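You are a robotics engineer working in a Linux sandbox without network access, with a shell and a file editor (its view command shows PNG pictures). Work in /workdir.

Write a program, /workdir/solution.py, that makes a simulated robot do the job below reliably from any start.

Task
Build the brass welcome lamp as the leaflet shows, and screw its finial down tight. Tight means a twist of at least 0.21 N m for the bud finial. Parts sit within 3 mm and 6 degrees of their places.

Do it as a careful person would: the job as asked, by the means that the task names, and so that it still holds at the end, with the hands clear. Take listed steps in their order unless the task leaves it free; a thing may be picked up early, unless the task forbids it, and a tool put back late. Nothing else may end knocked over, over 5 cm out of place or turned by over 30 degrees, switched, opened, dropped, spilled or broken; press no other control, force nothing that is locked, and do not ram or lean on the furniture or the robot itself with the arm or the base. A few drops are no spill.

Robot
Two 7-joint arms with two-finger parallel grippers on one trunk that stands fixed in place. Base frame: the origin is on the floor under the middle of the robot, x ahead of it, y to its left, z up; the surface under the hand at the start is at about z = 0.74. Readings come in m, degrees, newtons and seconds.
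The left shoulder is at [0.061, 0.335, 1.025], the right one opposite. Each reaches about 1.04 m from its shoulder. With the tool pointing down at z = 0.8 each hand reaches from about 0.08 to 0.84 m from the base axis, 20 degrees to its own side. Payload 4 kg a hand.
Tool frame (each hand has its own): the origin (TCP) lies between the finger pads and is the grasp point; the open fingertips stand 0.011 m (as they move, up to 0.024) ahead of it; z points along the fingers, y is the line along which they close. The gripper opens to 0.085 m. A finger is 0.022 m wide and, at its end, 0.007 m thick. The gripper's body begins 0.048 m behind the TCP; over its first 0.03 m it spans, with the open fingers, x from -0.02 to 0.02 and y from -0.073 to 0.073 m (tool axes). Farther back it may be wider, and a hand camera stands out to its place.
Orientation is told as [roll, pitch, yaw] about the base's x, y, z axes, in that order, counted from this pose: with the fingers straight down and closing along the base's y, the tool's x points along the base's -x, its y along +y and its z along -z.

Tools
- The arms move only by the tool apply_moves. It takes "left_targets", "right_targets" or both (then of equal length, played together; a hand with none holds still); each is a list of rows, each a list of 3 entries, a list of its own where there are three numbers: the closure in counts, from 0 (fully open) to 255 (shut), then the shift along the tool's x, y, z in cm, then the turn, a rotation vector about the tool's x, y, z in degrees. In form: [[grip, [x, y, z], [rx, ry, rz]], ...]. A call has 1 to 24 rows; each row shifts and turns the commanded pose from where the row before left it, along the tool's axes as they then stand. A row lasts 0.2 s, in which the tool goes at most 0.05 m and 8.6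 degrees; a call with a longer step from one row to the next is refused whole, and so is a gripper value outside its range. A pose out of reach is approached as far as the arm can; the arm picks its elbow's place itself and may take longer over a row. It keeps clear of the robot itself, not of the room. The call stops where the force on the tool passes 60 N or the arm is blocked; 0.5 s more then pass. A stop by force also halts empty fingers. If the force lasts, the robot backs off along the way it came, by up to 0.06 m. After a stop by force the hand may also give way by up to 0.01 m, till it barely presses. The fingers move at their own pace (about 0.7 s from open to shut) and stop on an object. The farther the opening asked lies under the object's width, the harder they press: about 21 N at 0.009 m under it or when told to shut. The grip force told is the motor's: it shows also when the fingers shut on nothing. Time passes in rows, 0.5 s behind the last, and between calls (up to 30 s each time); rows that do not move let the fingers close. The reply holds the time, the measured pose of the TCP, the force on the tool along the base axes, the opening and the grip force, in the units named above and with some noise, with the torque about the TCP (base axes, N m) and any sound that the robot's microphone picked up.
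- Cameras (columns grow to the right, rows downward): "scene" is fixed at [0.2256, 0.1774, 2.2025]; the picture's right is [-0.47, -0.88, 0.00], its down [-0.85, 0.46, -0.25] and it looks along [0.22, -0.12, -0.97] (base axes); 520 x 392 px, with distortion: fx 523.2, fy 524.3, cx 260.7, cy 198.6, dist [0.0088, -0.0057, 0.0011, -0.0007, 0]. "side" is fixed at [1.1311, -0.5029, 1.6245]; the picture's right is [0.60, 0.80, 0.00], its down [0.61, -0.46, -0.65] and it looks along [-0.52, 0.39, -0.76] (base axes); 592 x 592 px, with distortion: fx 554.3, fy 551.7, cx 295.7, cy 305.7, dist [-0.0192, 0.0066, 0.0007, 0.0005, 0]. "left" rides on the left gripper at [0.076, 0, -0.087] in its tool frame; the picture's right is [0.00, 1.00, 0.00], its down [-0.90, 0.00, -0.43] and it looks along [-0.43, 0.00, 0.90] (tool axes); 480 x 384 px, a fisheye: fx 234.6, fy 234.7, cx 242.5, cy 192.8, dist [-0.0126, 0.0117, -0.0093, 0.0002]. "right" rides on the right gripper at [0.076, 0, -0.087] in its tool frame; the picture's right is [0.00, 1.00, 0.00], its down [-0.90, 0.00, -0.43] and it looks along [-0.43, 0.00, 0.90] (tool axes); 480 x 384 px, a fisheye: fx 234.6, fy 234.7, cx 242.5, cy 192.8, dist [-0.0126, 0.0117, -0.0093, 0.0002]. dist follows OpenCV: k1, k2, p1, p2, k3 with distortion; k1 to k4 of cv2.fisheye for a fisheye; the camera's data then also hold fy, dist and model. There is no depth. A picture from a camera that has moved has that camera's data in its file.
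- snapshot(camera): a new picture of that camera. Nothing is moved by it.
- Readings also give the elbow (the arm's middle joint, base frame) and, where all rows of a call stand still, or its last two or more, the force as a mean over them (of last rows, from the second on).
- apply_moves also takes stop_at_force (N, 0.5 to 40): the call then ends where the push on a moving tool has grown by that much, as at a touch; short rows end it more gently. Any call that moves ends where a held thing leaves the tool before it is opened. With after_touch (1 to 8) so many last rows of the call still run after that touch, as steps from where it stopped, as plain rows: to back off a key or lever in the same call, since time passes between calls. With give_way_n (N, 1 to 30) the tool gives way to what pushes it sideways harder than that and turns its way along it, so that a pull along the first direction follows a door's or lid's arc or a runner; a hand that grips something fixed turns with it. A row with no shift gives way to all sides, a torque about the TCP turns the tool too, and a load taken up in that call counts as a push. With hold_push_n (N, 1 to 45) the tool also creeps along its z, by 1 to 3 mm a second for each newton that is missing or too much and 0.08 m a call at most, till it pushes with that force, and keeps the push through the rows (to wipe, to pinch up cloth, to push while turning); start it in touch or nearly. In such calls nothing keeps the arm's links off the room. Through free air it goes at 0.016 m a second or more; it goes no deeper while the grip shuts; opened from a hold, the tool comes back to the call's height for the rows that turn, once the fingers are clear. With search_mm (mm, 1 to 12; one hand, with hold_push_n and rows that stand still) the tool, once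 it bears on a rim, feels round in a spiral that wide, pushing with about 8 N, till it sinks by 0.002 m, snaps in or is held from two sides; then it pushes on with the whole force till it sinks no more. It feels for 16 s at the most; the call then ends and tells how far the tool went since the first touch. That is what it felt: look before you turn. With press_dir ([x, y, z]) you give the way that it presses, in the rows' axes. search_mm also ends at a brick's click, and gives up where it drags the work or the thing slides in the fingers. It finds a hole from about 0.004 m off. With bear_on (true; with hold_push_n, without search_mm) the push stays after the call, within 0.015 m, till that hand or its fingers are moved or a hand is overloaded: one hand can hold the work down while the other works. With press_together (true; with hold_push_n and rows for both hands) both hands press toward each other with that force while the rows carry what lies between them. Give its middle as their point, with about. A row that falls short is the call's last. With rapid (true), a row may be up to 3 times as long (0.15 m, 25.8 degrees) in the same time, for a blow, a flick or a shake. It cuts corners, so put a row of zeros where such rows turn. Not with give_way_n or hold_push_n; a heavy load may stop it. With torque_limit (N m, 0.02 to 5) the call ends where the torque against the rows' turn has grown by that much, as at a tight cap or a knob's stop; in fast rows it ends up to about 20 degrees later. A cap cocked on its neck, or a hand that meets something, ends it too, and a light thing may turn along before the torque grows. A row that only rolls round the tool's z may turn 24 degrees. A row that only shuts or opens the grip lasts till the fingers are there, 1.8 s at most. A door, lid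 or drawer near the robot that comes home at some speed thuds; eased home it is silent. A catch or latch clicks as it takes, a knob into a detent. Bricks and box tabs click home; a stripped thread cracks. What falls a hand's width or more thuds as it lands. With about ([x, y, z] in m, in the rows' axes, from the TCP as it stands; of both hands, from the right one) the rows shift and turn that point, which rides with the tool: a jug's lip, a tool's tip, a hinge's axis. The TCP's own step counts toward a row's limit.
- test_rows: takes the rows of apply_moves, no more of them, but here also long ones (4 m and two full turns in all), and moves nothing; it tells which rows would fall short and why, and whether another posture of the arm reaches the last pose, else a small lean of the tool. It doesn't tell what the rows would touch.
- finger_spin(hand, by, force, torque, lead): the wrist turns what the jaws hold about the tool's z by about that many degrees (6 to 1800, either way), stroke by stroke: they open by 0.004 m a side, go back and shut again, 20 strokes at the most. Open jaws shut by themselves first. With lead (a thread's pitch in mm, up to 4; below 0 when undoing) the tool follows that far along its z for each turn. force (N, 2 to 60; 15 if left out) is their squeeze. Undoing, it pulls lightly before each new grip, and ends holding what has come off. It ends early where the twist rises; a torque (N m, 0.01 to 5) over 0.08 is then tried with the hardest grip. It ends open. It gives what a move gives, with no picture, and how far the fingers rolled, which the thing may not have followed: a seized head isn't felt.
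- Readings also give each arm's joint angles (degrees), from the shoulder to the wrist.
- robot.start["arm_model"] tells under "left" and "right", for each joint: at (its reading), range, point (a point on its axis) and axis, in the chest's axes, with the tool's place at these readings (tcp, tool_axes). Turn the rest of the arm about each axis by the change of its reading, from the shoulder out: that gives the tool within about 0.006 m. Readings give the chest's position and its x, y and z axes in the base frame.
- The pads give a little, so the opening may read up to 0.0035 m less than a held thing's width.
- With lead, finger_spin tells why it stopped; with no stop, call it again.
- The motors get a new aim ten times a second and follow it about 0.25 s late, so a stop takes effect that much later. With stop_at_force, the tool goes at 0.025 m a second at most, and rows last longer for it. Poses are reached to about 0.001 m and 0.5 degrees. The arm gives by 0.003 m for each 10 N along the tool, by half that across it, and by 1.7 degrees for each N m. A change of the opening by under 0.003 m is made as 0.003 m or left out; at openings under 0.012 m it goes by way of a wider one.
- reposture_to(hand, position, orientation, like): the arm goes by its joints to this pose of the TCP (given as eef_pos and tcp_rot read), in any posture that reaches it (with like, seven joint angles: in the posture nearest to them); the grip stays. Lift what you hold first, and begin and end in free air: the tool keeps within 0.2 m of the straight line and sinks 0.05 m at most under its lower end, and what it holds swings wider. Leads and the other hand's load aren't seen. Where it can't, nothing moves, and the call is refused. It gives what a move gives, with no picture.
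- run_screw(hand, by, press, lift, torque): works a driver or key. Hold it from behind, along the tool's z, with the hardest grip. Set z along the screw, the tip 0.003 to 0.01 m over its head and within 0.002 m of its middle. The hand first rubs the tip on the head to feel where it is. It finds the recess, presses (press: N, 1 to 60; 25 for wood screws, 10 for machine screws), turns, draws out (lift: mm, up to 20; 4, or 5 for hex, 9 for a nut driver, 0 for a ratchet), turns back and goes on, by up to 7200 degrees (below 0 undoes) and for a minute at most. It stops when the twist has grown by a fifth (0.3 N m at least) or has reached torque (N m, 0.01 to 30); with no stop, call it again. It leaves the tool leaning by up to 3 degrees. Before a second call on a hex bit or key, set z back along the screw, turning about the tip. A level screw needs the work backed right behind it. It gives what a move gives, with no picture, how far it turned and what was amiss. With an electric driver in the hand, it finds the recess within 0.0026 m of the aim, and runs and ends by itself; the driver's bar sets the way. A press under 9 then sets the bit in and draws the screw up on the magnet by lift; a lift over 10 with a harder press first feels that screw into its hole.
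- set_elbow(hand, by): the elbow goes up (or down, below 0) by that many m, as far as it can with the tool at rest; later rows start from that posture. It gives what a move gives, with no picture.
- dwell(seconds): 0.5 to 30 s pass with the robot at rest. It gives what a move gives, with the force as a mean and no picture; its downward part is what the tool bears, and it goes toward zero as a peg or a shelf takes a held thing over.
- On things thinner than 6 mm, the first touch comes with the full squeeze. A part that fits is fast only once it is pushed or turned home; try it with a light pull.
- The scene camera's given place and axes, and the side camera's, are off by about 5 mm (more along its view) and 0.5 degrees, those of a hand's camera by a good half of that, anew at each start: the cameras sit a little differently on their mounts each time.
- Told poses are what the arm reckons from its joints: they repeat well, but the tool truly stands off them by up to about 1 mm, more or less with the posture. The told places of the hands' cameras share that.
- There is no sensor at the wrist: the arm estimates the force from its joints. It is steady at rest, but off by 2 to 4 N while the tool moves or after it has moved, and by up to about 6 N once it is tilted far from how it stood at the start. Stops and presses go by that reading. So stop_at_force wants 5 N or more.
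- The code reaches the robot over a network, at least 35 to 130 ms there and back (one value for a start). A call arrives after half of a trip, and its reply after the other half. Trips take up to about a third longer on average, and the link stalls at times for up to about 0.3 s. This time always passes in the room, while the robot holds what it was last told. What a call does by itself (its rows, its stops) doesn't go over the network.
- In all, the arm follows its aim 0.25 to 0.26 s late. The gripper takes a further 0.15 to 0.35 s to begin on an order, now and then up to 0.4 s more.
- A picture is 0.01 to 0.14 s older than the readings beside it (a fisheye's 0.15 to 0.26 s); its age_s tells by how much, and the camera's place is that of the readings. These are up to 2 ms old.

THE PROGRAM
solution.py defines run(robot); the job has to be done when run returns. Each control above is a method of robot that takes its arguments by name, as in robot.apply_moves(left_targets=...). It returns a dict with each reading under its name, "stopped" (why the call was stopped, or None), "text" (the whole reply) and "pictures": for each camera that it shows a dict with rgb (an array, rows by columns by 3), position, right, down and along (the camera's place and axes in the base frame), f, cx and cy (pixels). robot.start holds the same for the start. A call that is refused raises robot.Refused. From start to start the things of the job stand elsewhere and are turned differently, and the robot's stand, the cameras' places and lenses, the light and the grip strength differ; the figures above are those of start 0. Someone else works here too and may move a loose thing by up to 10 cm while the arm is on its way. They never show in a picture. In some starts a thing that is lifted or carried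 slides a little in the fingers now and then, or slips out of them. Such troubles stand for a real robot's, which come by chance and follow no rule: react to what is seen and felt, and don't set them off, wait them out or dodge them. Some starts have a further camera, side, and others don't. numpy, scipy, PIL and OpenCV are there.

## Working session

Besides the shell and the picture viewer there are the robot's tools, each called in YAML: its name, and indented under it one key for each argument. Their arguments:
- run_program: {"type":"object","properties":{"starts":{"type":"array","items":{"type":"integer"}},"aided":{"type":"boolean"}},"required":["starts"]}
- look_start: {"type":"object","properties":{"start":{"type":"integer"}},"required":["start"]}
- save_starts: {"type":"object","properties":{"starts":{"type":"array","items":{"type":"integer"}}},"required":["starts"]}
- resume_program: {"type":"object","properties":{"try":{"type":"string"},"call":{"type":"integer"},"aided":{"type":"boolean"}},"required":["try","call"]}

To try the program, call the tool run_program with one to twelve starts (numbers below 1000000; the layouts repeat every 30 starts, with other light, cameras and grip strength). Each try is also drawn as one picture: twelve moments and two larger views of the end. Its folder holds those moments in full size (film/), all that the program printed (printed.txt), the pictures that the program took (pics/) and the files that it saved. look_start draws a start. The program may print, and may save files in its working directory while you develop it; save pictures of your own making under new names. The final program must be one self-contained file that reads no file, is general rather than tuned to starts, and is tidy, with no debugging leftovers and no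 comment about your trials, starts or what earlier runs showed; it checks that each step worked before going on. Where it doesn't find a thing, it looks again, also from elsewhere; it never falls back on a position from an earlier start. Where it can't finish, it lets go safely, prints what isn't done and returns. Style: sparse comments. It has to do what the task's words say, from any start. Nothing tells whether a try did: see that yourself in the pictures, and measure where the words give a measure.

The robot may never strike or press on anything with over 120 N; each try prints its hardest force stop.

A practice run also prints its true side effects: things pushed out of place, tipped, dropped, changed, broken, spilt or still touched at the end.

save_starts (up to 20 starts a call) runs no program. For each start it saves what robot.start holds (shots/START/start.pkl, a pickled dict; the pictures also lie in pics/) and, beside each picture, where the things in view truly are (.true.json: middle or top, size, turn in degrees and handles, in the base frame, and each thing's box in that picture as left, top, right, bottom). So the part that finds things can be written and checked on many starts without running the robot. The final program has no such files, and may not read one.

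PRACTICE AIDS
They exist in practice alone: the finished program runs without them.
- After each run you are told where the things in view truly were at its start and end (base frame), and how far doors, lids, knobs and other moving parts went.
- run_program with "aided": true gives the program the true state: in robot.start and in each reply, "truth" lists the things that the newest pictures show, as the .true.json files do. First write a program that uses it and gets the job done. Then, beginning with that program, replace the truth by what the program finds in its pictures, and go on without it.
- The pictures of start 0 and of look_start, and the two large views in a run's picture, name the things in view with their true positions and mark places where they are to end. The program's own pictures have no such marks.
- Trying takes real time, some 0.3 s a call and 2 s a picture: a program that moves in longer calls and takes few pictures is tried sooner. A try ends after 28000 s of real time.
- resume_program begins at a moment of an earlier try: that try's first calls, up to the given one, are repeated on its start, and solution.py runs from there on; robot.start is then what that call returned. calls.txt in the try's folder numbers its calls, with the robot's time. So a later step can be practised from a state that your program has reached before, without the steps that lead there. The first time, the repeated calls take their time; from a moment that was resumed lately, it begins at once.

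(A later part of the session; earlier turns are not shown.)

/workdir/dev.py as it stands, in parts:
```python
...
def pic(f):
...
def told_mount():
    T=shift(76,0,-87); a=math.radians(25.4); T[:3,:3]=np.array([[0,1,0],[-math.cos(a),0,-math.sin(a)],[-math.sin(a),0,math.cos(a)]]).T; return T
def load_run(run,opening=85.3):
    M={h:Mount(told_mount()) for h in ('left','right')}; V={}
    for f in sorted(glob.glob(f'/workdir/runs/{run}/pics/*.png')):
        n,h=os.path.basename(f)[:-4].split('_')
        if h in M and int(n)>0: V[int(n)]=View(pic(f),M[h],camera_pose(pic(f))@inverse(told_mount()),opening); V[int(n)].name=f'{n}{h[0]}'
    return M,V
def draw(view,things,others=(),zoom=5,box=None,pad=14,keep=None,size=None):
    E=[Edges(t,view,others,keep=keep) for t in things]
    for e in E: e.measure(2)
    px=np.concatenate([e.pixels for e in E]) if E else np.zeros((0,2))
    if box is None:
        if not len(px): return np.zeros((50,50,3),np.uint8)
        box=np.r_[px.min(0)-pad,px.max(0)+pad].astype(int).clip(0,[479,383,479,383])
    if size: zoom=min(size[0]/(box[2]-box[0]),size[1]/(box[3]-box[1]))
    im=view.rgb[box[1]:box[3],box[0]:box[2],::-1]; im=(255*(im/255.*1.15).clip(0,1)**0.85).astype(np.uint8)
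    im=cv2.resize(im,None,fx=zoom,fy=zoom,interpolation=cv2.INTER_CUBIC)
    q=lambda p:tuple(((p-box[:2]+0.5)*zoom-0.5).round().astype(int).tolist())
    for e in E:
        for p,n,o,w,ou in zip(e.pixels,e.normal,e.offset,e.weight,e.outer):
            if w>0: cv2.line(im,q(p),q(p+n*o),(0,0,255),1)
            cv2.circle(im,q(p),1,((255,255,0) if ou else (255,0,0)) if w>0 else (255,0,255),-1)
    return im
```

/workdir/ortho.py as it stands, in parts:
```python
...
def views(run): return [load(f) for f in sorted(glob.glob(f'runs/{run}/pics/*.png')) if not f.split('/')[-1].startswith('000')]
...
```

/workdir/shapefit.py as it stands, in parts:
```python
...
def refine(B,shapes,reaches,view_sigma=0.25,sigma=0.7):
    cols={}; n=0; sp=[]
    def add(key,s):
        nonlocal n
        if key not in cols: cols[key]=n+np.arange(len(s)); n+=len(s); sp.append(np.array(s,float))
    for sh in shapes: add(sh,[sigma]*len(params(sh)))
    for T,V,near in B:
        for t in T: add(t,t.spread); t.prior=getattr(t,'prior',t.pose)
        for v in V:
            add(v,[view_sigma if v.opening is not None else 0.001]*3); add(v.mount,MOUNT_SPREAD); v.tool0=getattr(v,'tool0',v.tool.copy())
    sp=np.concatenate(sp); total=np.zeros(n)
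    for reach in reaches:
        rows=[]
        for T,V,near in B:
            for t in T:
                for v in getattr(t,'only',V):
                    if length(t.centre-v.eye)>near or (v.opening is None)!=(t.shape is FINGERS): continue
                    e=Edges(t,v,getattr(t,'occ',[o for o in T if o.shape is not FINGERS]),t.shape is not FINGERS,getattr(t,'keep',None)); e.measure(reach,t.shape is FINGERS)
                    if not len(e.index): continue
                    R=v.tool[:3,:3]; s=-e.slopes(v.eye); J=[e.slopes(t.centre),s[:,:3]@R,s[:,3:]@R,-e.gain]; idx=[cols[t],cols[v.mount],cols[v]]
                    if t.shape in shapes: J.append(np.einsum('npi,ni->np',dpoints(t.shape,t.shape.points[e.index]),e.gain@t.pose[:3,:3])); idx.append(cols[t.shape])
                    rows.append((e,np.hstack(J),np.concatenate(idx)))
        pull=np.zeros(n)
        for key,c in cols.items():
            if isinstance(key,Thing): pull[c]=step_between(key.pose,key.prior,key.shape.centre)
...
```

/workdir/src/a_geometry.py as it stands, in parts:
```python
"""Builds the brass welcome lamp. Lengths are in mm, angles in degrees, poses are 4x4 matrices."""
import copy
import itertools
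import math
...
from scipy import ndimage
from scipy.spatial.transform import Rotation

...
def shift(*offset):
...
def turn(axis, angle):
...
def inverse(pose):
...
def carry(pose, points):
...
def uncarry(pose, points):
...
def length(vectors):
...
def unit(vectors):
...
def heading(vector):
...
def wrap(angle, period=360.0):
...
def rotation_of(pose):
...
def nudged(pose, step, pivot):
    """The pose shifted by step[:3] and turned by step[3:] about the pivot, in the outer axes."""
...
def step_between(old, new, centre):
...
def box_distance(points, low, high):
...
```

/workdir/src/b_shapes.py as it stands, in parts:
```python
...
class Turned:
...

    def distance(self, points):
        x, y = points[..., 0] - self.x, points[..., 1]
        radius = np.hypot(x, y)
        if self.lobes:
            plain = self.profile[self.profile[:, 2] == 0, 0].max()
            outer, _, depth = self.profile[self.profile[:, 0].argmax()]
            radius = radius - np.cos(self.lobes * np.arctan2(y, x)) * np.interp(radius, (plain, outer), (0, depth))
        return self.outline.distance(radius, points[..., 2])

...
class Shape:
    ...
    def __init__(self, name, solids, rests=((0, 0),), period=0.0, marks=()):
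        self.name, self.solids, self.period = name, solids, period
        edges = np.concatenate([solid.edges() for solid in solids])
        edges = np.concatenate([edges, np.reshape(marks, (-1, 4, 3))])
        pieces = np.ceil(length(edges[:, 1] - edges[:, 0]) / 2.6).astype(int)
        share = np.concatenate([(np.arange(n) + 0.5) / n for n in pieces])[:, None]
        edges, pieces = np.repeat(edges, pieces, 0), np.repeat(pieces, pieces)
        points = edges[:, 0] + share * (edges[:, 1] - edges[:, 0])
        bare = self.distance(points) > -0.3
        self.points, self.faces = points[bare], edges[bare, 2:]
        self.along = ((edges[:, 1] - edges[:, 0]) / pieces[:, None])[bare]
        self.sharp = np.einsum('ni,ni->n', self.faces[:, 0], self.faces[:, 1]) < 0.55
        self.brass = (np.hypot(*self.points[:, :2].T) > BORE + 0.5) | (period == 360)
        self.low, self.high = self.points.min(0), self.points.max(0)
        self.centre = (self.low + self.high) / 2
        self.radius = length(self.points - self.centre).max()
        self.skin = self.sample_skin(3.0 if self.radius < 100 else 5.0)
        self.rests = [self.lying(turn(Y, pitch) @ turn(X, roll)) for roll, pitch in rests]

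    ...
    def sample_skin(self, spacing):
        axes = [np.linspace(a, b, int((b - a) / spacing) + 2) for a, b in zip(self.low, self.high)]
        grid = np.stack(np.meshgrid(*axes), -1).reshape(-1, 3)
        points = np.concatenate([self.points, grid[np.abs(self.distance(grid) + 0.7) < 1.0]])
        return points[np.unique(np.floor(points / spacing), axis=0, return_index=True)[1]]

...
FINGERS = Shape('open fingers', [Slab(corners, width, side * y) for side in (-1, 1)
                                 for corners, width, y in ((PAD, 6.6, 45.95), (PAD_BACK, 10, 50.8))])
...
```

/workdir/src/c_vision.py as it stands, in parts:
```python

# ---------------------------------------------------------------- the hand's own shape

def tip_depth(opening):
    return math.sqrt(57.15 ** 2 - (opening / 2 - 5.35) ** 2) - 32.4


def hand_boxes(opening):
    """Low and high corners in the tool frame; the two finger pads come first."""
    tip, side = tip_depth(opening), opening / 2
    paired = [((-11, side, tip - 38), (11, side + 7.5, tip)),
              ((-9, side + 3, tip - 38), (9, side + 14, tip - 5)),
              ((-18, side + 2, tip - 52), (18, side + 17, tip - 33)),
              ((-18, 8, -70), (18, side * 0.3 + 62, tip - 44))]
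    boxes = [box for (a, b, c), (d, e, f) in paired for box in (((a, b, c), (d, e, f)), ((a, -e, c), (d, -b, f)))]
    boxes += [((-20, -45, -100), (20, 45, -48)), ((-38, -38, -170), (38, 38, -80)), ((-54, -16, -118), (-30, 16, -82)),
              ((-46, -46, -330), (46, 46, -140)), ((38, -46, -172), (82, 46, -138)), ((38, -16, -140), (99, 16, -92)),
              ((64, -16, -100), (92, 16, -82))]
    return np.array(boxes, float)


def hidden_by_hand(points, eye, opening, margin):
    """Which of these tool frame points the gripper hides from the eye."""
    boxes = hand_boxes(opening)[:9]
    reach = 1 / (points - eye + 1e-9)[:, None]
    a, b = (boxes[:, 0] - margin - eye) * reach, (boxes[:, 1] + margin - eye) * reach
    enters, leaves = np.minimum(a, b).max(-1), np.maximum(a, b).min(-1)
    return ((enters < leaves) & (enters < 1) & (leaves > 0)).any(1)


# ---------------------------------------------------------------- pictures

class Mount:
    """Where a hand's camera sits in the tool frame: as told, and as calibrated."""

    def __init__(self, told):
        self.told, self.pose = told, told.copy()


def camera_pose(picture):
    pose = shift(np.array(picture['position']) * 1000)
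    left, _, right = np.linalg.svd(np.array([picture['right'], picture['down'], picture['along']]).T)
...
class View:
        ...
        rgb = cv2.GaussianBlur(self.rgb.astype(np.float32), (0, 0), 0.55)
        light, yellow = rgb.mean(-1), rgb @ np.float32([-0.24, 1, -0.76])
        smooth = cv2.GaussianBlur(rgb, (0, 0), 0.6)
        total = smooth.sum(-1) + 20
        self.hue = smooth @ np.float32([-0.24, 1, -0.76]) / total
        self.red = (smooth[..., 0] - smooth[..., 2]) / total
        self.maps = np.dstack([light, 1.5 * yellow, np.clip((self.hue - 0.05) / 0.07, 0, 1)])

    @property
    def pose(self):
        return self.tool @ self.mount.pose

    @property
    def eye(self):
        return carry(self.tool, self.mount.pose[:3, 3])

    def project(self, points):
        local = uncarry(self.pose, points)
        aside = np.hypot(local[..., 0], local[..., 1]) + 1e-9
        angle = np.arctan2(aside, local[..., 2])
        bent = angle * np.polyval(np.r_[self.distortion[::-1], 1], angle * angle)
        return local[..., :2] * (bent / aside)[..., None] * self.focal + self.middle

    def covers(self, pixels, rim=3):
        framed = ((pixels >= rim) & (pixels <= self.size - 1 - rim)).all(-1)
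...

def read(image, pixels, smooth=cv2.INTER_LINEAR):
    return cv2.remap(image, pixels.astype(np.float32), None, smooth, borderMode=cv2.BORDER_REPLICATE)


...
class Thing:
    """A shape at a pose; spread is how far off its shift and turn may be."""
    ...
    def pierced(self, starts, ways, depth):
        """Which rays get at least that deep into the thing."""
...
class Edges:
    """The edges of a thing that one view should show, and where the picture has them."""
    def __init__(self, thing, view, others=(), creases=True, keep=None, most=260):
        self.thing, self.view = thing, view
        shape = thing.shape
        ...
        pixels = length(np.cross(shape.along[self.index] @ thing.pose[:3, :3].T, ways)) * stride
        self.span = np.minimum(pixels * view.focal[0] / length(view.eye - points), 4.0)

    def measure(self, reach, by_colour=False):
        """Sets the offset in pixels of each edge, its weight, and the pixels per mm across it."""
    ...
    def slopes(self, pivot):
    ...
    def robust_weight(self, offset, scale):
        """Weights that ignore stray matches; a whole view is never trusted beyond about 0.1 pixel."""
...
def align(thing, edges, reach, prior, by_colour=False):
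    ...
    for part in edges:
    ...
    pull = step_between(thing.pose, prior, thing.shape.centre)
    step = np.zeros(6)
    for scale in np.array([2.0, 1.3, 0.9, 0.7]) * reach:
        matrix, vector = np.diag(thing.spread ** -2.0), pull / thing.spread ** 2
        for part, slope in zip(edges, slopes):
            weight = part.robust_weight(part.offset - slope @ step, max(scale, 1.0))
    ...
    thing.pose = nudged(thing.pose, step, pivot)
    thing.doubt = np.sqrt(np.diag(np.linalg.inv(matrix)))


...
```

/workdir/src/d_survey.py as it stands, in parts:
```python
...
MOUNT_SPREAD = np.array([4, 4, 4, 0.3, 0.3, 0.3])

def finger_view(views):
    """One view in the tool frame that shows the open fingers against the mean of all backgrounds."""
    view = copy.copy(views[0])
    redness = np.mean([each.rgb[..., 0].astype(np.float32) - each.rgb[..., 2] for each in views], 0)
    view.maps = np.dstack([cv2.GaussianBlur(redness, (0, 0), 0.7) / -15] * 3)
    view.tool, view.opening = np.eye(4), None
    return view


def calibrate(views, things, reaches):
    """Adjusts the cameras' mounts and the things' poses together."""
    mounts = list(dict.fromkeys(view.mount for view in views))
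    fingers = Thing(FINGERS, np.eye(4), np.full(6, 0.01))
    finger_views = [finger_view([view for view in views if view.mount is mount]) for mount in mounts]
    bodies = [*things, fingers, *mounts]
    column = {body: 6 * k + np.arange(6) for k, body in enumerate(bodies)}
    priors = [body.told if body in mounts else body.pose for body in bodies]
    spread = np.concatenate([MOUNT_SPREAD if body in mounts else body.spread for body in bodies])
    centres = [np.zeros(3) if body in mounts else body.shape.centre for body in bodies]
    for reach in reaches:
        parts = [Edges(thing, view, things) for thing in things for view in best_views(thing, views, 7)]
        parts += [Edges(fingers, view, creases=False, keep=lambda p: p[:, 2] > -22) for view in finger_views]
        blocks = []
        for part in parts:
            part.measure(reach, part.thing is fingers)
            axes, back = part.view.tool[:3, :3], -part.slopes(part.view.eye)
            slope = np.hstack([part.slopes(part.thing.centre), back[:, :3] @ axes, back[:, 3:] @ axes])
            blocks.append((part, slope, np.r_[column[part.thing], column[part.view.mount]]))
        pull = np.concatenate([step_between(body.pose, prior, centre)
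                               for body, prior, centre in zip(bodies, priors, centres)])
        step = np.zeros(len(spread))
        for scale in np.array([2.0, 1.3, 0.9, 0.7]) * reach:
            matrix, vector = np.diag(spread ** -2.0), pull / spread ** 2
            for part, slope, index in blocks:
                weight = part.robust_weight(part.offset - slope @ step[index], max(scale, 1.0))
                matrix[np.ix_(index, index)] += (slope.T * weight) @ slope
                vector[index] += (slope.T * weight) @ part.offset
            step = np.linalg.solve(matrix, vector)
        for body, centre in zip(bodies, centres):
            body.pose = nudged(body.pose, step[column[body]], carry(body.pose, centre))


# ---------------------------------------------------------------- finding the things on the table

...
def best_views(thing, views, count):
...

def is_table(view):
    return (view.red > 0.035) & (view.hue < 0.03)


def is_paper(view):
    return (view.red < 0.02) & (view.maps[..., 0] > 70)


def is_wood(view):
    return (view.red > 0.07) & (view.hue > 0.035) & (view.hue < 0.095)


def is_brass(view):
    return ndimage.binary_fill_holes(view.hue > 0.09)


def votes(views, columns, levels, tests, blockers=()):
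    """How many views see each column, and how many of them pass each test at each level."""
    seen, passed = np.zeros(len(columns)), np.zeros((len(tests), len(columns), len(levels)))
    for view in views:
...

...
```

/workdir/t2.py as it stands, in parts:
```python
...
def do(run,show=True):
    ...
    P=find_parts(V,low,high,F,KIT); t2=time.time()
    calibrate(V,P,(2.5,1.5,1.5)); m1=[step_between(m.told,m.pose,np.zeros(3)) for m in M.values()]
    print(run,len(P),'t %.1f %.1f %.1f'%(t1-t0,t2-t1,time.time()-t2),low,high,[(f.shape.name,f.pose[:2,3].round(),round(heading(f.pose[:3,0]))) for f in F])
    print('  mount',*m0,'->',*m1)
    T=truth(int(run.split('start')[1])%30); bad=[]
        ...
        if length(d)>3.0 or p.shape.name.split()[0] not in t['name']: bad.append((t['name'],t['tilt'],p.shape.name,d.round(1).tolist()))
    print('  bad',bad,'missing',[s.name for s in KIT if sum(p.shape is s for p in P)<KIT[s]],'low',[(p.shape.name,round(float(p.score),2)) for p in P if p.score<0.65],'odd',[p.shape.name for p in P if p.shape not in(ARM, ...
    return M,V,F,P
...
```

View /workdir/v/a.png

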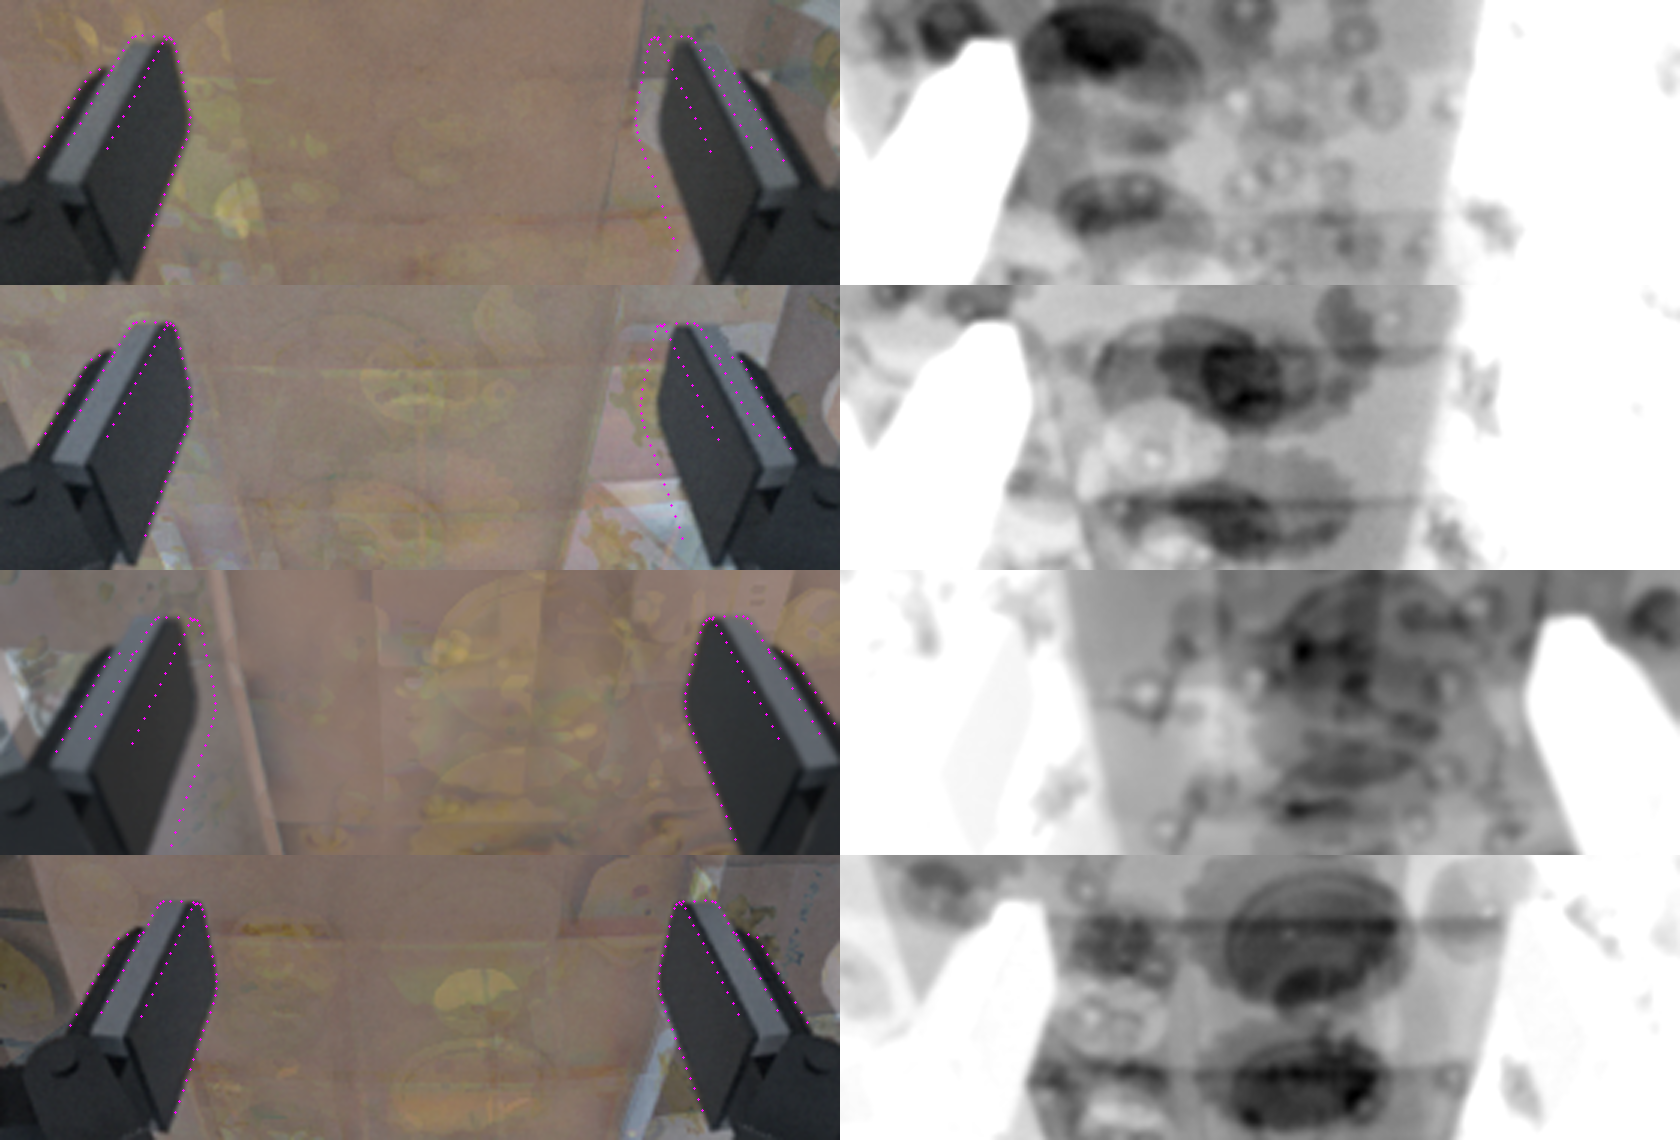

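```bash
cd /workdir; python3 - <<'E'
s=open('src/c_vision.py').read()
a=s.index("# ---------------------------------------------------------------- the hand's own shape"); b=s.index("def read(image")
s=s[:a]+'''# ---------------------------------------------------------------- the hand's own shape

FULL_OPENING = 85.3


def tip_depth(opening):
    return math.sqrt(57.15 ** 2 - (opening / 2 - 5.35) ** 2) - 32.4


class Gripper:
    """The hand as boxes in the tool frame, each with the room that it should be given."""

    def __init__(self, opening):
        tip, side = tip_depth(opening), opening / 2
        paired = [((-11, side, tip - 38), (11, side + 7.5, tip), 0),
                  ((-9, side + 3, tip - 38), (9, side + 14, tip - 5), 0),
                  ((-18, side + 2, tip - 52), (18, side + 17, tip - 33), 1),
                  ((-18, 8, -70), (18, side * 0.3 + 62, tip - 44), 1)]
        boxes = paired + [((a, -e, c), (d, -b, f), room) for (a, b, c), (d, e, f), room in paired]
        boxes += [((-20, -45, -100), (20, 45, -48), 2), ((-38, -38, -170), (38, 38, -80), 2),
                  ((-54, -16, -118), (-30, 16, -82), 2), ((-46, -46, -330), (46, 46, -140), 6),
                  ((38, -46, -172), (82, 46, -138), 5), ((38, -16, -140), (99, 16, -92), 3),
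                  ((64, -16, -100), (92, 16, -82), 3)]
        self.lows, self.highs, self.room = (np.array(column, float) for column in zip(*boxes))
        self.corners = np.array([list(itertools.product(*zip(*box))) for box in zip(self.lows, self.highs)])
        self.centre, self.radius = np.array([0, 0, -150.0]), 200.0

    def distance(self, points):
        return box_distance(points[..., None, :], self.lows, self.highs).min(-1)

    @functools.cached_property
    def skin(self):
        points = np.concatenate([lattice(low, high, 7.0) for low, high in zip(self.lows, self.highs)])
        return points[self.distance(points) > -0.5]

    def hides(self, points, eye, margin):
        """Which of these tool frame points lie behind the fingers, seen from the eye."""
        reach = 1 / (points - eye + 1e-9)[:, None]
        a, b = (self.lows[:9] - margin - eye) * reach, (self.highs[:9] + margin - eye) * reach
        enters, leaves = np.minimum(a, b).max(-1), np.maximum(a, b).min(-1)
        return ((enters < leaves) & (enters < 1) & (leaves > 0)).any(1)


def gripper(opening, known={}):
    key = round(2 * opening) / 2
    if key not in known:
        known[key] = Gripper(key)
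    return known[key]


# ---------------------------------------------------------------- pictures

BRASS_HUE = 0.155


def colour_maps(rgb):
    """How yellow and how red each pixel is, whatever its brightness."""
    smooth = cv2.GaussianBlur(np.asarray(rgb, np.float32), (0, 0), 0.8)
    total = smooth.sum(-1) + 20
    return smooth @ np.float32([-0.24, 1, -0.76]) / total, (smooth[..., 0] - smooth[..., 2]) / total


class Camera:
    """A hand's camera: its place in the tool frame as told and as calibrated, and how it renders colours."""

    def __init__(self, picture, tool):
        pose = shift(np.array(picture['position']) * 1000)
        left, _, right = np.linalg.svd(np.array([picture['right'], picture['down'], picture['along']]).T)
        pose[:3, :3] = left @ right
        self.told = self.pose = inverse(tool) @ pose
        self.focal = np.array([picture['f'], picture['fy']])
        self.middle = np.array([picture['cx'], picture['cy']])
        self.distortion = np.r_[picture['dist'][::-1], 1]
        self.table_hue, self.saturation = 0.0, 1.0

    def balance(self, pictures):
        """Learns the hues of the table and of brass from pictures that show both."""
        hues = []
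        for rgb in pictures:
            hue, red = colour_maps(rgb)
            hues.append(hue[(red > 0.03) & (rgb.mean(-1) > 50)])
        hues = np.concatenate(hues)
        self.table_hue = np.median(hues)
        hues = hues - self.table_hue
        self.saturation = np.median(hues[hues > 0.65 * np.percentile(hues, 99.5)]) / BRASS_HUE


class View:
    """A fisheye picture with the tool's pose, the fingers and what they held when it was taken."""

    def __init__(self, rgb, camera, tool, fingers, held=None):
        self.rgb, self.camera, self.tool, self.fingers, self.held = rgb, camera, tool, fingers, held
        self.size = np.array(rgb.shape[1::-1])

    @functools.cached_property
    def colours(self):
        hue, red = colour_maps(self.rgb)
        return (hue - self.camera.table_hue) / self.camera.saturation, red / self.camera.saturation

    @functools.cached_property
    def maps(self):
        """Brightness, yellowness, and how much each pixel looks like brass."""
        rgb = cv2.GaussianBlur(self.rgb.astype(np.float32), (0, 0), 0.55)
        brass = np.clip((self.colours[0] - 0.04) / 0.075, 0, 1)
        return np.dstack([rgb.mean(-1), rgb @ np.float32([-0.36, 1.5, -1.14]), brass]).astype(np.float32)

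    @property
    def eye(self):
        return carry(self.tool, self.camera.pose[:3, 3])

    def in_tool_frame(self):
        view = copy.copy(self)
        view.maps, view.tool, view.held = self.maps, np.eye(4), None
        return view

    def project(self, points):
        camera = self.camera
        local = uncarry(self.tool @ camera.pose, points)
        aside = np.hypot(local[..., 0], local[..., 1]) + 1e-9
        angle = np.arctan2(aside, local[..., 2])
        bent = angle * np.polyval(camera.distortion, angle * angle)
        return local[..., :2] * (bent / aside)[..., None] * camera.focal + camera.middle

    def sees(self, points, margin=2.0):
        pixels = self.project(points)
        shown = ((pixels >= 3) & (pixels <= self.size - 4)).all(-1)
        shown &= length(pixels - self.camera.middle) < 1.02 * self.camera.focal[0]
        eye = self.camera.pose[:3, 3]
        if self.fingers:
            shown[shown] = ~self.fingers.hides(uncarry(self.tool, points[shown]), eye, margin)
        if self.held:
            local = uncarry(self.tool, points[shown])
            shown[shown] = ~self.held.pierced(local, unit(eye - local), -margin)
        return shown


'''+s[b:]
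s=s.replace("view.focal[0]","view.camera.focal[0]")
s=s.replace('''    step = np.zeros(6)
    for scale in np.array([2.0, 1.3, 0.9, 0.7]) * reach:
        matrix, vector = np.diag(thing.spread ** -2.0), pull / thing.spread ** 2
''','''    step = np.zeros(6)
    for scale in np.array([2.0, 1.3, 0.9, 0.7]) * reach:
        matrix, vector = thing.stiffness, thing.stiffness @ pull
''')
s=s.replace("    thing.doubt = np.sqrt(np.diag(np.linalg.inv(matrix)))\n","    thing.doubt = np.sqrt(np.diag(np.linalg.inv(matrix)))  #DEV\n")
s=s.replace('''    def distance(self, points):
        return self.shape.distance(uncarry(self.pose, points))
''','''    @property
    def stiffness(self):
        """How firmly a fit holds on to the present pose; a round thing never spins."""
        spin = np.r_[0, 0, 0, self.pose[:3, 2]] * (self.shape.period == 0)
        return np.diag(self.spread ** -2.0) + 100 * np.outer(spin, spin)

    def distance(self, points):
        return self.shape.distance(uncarry(self.pose, points))
''')
open('src/c_vision.py','w').write(s)

s=open('src/a_geometry.py').read()
s=s.replace("import copy\n","import collections\nimport copy\nimport functools\n")
s+='''

def lattice(low, high, spacing):
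    axes = [np.linspace(a, b, int((b - a) / spacing) + 2) for a, b in zip(low, high)]
    return np.stack(np.meshgrid(*axes), -1).reshape(-1, len(axes))


def between(start, end, step=25.0, winding=0):
    """Poses on the straight way to the end; the turn is split into a tilt and a twist about the vertical."""
    axes, change = shift(-start[:3, 3]) @ start, end @ inverse(start)
    _, _, z, w = Rotation.from_matrix(change[:3, :3]).as_quat()
    twist = wrap(2 * math.degrees(math.atan2(z, w)))
    tilt = rotation_of(turn(Z, -twist) @ change)
    twist -= math.copysign(360, twist) * winding
    way = end[:3, 3] - start[:3, 3]
    count = math.ceil(max(length(way) / step, math.hypot(twist, length(tilt)) / min(8.0, step), 0.1))
    return [shift(start[:3, 3] + share * way) @ turn(Z, share * twist) @ turn(tilt, share) @ axes
            for share in np.arange(1, count + 1) / count]
'''
open('src/a_geometry.py','w').write(s)

s=open('src/b_shapes.py').read()
s=s.replace('''        axes = [np.linspace(a, b, int((b - a) / spacing) + 2) for a, b in zip(self.low, self.high)]
        grid = np.stack(np.meshgrid(*axes), -1).reshape(-1, 3)
''','''        grid = lattice(self.low, self.high, spacing)
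''')
s=s.replace("self.sample_skin(3.0 if self.radius < 100 else 5.0)","self.sample_skin(max(3.0, self.radius / 35))")
open('src/b_shapes.py','w').write(s)

s=open('src/d_survey.py').read()
a=s.index("def finger_view"); b=s.index("# ---------------------------------------------------------------- finding the things")
s=s[:a]+'''def finger_view(views):
    """One view in the tool frame that shows the open fingers, dark and grey, against the mean of all backgrounds."""
    view = views[0].in_tool_frame()
    ground = np.mean([each.maps[..., 0] * (1 + 8 * each.colours[1]) for each in views], 0)
    view.maps, view.fingers = np.dstack([ground / -60] * 3).astype(np.float32), None
    return view


def calibrate(views, things, reaches):
    """Adjusts the cameras' places on the hands and the things' poses together."""
    cameras = list(dict.fromkeys(view.camera for view in views))
    fingers = Thing(FINGERS, np.eye(4), np.full(6, 0.01))
    finger_views = [finger_view([view for view in views if view.camera is camera]) for camera in cameras]
    things = [*things, fingers]
    bodies = things + cameras
    column = {body: 6 * k + np.arange(6) for k, body in enumerate(bodies)}
    priors = [thing.pose for thing in things] + [camera.told for camera in cameras]
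    centres = [thing.shape.centre for thing in things] + [np.zeros(3)] * len(cameras)
    stiffness = block_diag(*(thing.stiffness for thing in things), *[np.diag(MOUNT_SPREAD ** -2.0)] * len(cameras))
    for reach in reaches:
        parts = [Edges(thing, view, things[:-1]) for thing in things[:-1] for view in best_views(thing, views, 7)]
        parts += [Edges(fingers, view, creases=False, keep=lambda p: p[:, 2] > -22) for view in finger_views]
        blocks = []
        for part in parts:
            part.measure(reach, part.thing is fingers)
            axes, back = part.view.tool[:3, :3], -part.slopes(part.view.eye)
            slope = np.hstack([part.slopes(part.thing.centre), back[:, :3] @ axes, back[:, 3:] @ axes])
            blocks.append((part, slope, np.r_[column[part.thing], column[part.view.camera]]))
        pull = np.concatenate([step_between(body.pose, prior, centre)
                               for body, prior, centre in zip(bodies, priors, centres)])
        step = np.zeros(len(pull))
        for scale in np.array([2.0, 1.3, 0.9, 0.7]) * reach:
            matrix, vector = stiffness.copy(), stiffness @ pull
            for part, slope, index in blocks:
                weight = part.robust_weight(part.offset - slope @ step[index], max(scale, 1.0))
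                matrix[np.ix_(index, index)] += (slope.T * weight) @ slope
                vector[index] += (slope.T * weight) @ part.offset
            step = np.linalg.solve(matrix, vector)
        for body, centre in zip(bodies, centres):
            body.pose = nudged(body.pose, step[column[body]], carry(body.pose, centre))


'''+s[b:]
a=s.index("def is_table"); b=s.index("def votes(")
s=s[:a]+'''def is_table(view):
    hue, red = view.colours
    return (red > 0.035) & (hue < 0.03)


def is_paper(view):
    return (view.colours[1] < 0.02) & (view.maps[..., 0] > 70)


def is_wood(view):
    hue, red = view.colours
    return (red > 0.06) & (hue > 0.03) & (hue < 0.095)


def is_brass(view):
    return ndimage.binary_fill_holes(view.colours[0] > 0.09)


'''+s[b:]
open('src/d_survey.py','w').write(s)
s=open('src/a_geometry.py').read().replace("from scipy.spatial","from scipy.linalg import block_diag\nfrom scipy.spatial"); open('src/a_geometry.py','w').write(s)

s=open('dev.py').read()
a=s.index("def load_run"); b=s.index("def draw(")
s=s[:a]+'''def camera_pose(p):
    pose = shift(np.array(p['position']) * 1000); l,_,r=np.linalg.svd(np.array([p['right'],p['down'],p['along']]).T); pose[:3,:3]=l@r; return pose
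def load_run(run,opening=85.3):
    M={}; V={}
    for f in sorted(glob.glob(f'/workdir/runs/{run}/pics/*.png')):
        n,h=os.path.basename(f)[:-4].split('_')
        if h in ('left','right') and int(n)>0:
            p=pic(f); tool=camera_pose(p)@inverse(told_mount())
            if h not in M: M[h]=Camera(p,tool)
            V[int(n)]=View(p['rgb'],M[h],tool,gripper(opening)); V[int(n)].name=f'{n}{h[0]}'
    for h in M: M[h].balance([v.rgb for v in V.values() if v.camera is M[h]])
    return M,V
'''+s[b:]
open('dev.py','w').write(s)
for f in ('devfit.py','shapefit.py'):
    s=open(f).read().replace('.mount','.camera').replace('Mount)','Camera)').replace('v.opening is not None','v.fingers is not None').replace('v.opening is None','v.fingers is None'); open(f,'w').write(s)
s=open('t2.py').read().replace("print('  mount',*m0,'->',*m1)","print('  mount',*[m[:3].round(1) for m in m0],'->',*[m[:3].round(1) for m in m1],[(round(float(m.table_hue),3),round(float(m.saturation),2)) for m in M.values()])").replace("calibrate(V,P,(2.5","calibrate(V,[p for p in P if p.score>0.6],(2.5").replace("p.score<0.65","p.score<0.6").replace(",low,high,[(f.shape.name,f.pose[:2,3].round(),round(heading(f.pose[:3,0]))) for f in F]","")
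open('t2.py','w').write(s)
E
python3 t2.py 011_start{1,3,4,5,6,7,8,9,2} 2>&1 | cut -c1-330
```

```text
011_start1 21 t 2.0 14.0 1.5
  mount [-0.6  1.6 -0.1] [0.9 2.5 0.4] -> [-0.2  1.  -0.5] [ 0.9  2.1 -0.4] [(0.007, 0.79), (0.01, 0.76)]
  bad [] missing [] low [('finial', 0.57), ('hub cap', 0.56), ('spool sleeve', 0.56)] odd []
011_start3 21 t 2.5 15.4 1.6
  mount [2.6 0.3 1.4] [-0.9 -3.5 -2. ] -> [2.8 0.4 1.2] [-0.9 -3.4 -3.2] [(0.007, 0.78), (0.008, 0.74)]
  bad [] missing [] low [('arm', 0.6)] odd []
011_start4 21 t 2.2 12.1 1.4
  mount [-1.9  1.   3.4] [ 2.9  0.5 -0.1] -> [-1.6  0.8  3.6] [ 2.9  0.2 -1.9] [(0.013, 0.77), (0.014, 0.68)]
  bad [] missing [] low [('finial', 0.6), ('large dish', 0.59), ('arm', 0.52)] odd []
011_start5 21 t 2.3 13.7 1.6
  mount [ 2.5  3.  -2. ] [-4.1 -2.4  8.2] -> [ 2.7  3.1 -2.7] [-3.9 -2.8  7.9] [(0.009, 0.78), (0.006, 0.76)]
  bad [('oil cup', 0, 'oil cup', [-1.0, 1.2, -2.6])] missing [] low [('arm', 0.55)] odd []
011_start6 21 t 2.3 13.4 1.8
  mount [ 3.5 -2.1 -6.5] [ 2.5  2.  -0.1] -> [ 3.9 -2.2 -6.6] [2.9 1.6 0.3] [(0.009, 0.79), (0.006, 0.76)]
  bad [] missing [] low [] odd []
011_start7 21 t 2.2 14.1 1.5
  mount [-1.9  0.6  2.3] [ 1.1 -1.4 -8.3] -> [-1.9 -0.   1. ] [ 1.3 -1.5 -9.3] [(0.005, 0.81), (0.01, 0.78)]
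  bad [] missing [] low [] odd []
011_start8 21 t 2.1 13.6 1.7
  mount [ 1.6 -0.6 -4.7] [ 2.8  4.5 -5. ] -> [ 1.5 -0.3 -6.3] [ 3.   4.4 -5.7] [(0.002, 0.83), (0.004, 0.77)]
  bad [] missing [] low [('arm', 0.58)] odd []
011_start9 21 t 2.3 12.3 1.7
  mount [-0.7 -0.3  2.1] [ 1.8 -0.6 -5.1] -> [-0.6 -1.2  0.4] [ 1.7  0.2 -7.8] [(0.008, 0.8), (0.009, 0.75)]
  bad [('lamp arm', 16, 'arm', [1.3, -0.2, 2.9])] missing [] low [] odd []
011_start2 21 t 2.2 13.4 1.6
  mount [ 2.9 -1.9 -2.6] [ 1.6  2.2 -0.3] -> [ 3.1 -2.  -3.4] [ 1.8  2.1 -0.7] [(0.004, 0.8), (0.008, 0.75)]
  bad [('oil cup', 0, 'oil cup', [0.1, -2.0, -2.8]), ('oil cup', 0, 'oil cup', [-0.4, -0.8, -2.9])] missing [] low [] odd []
```

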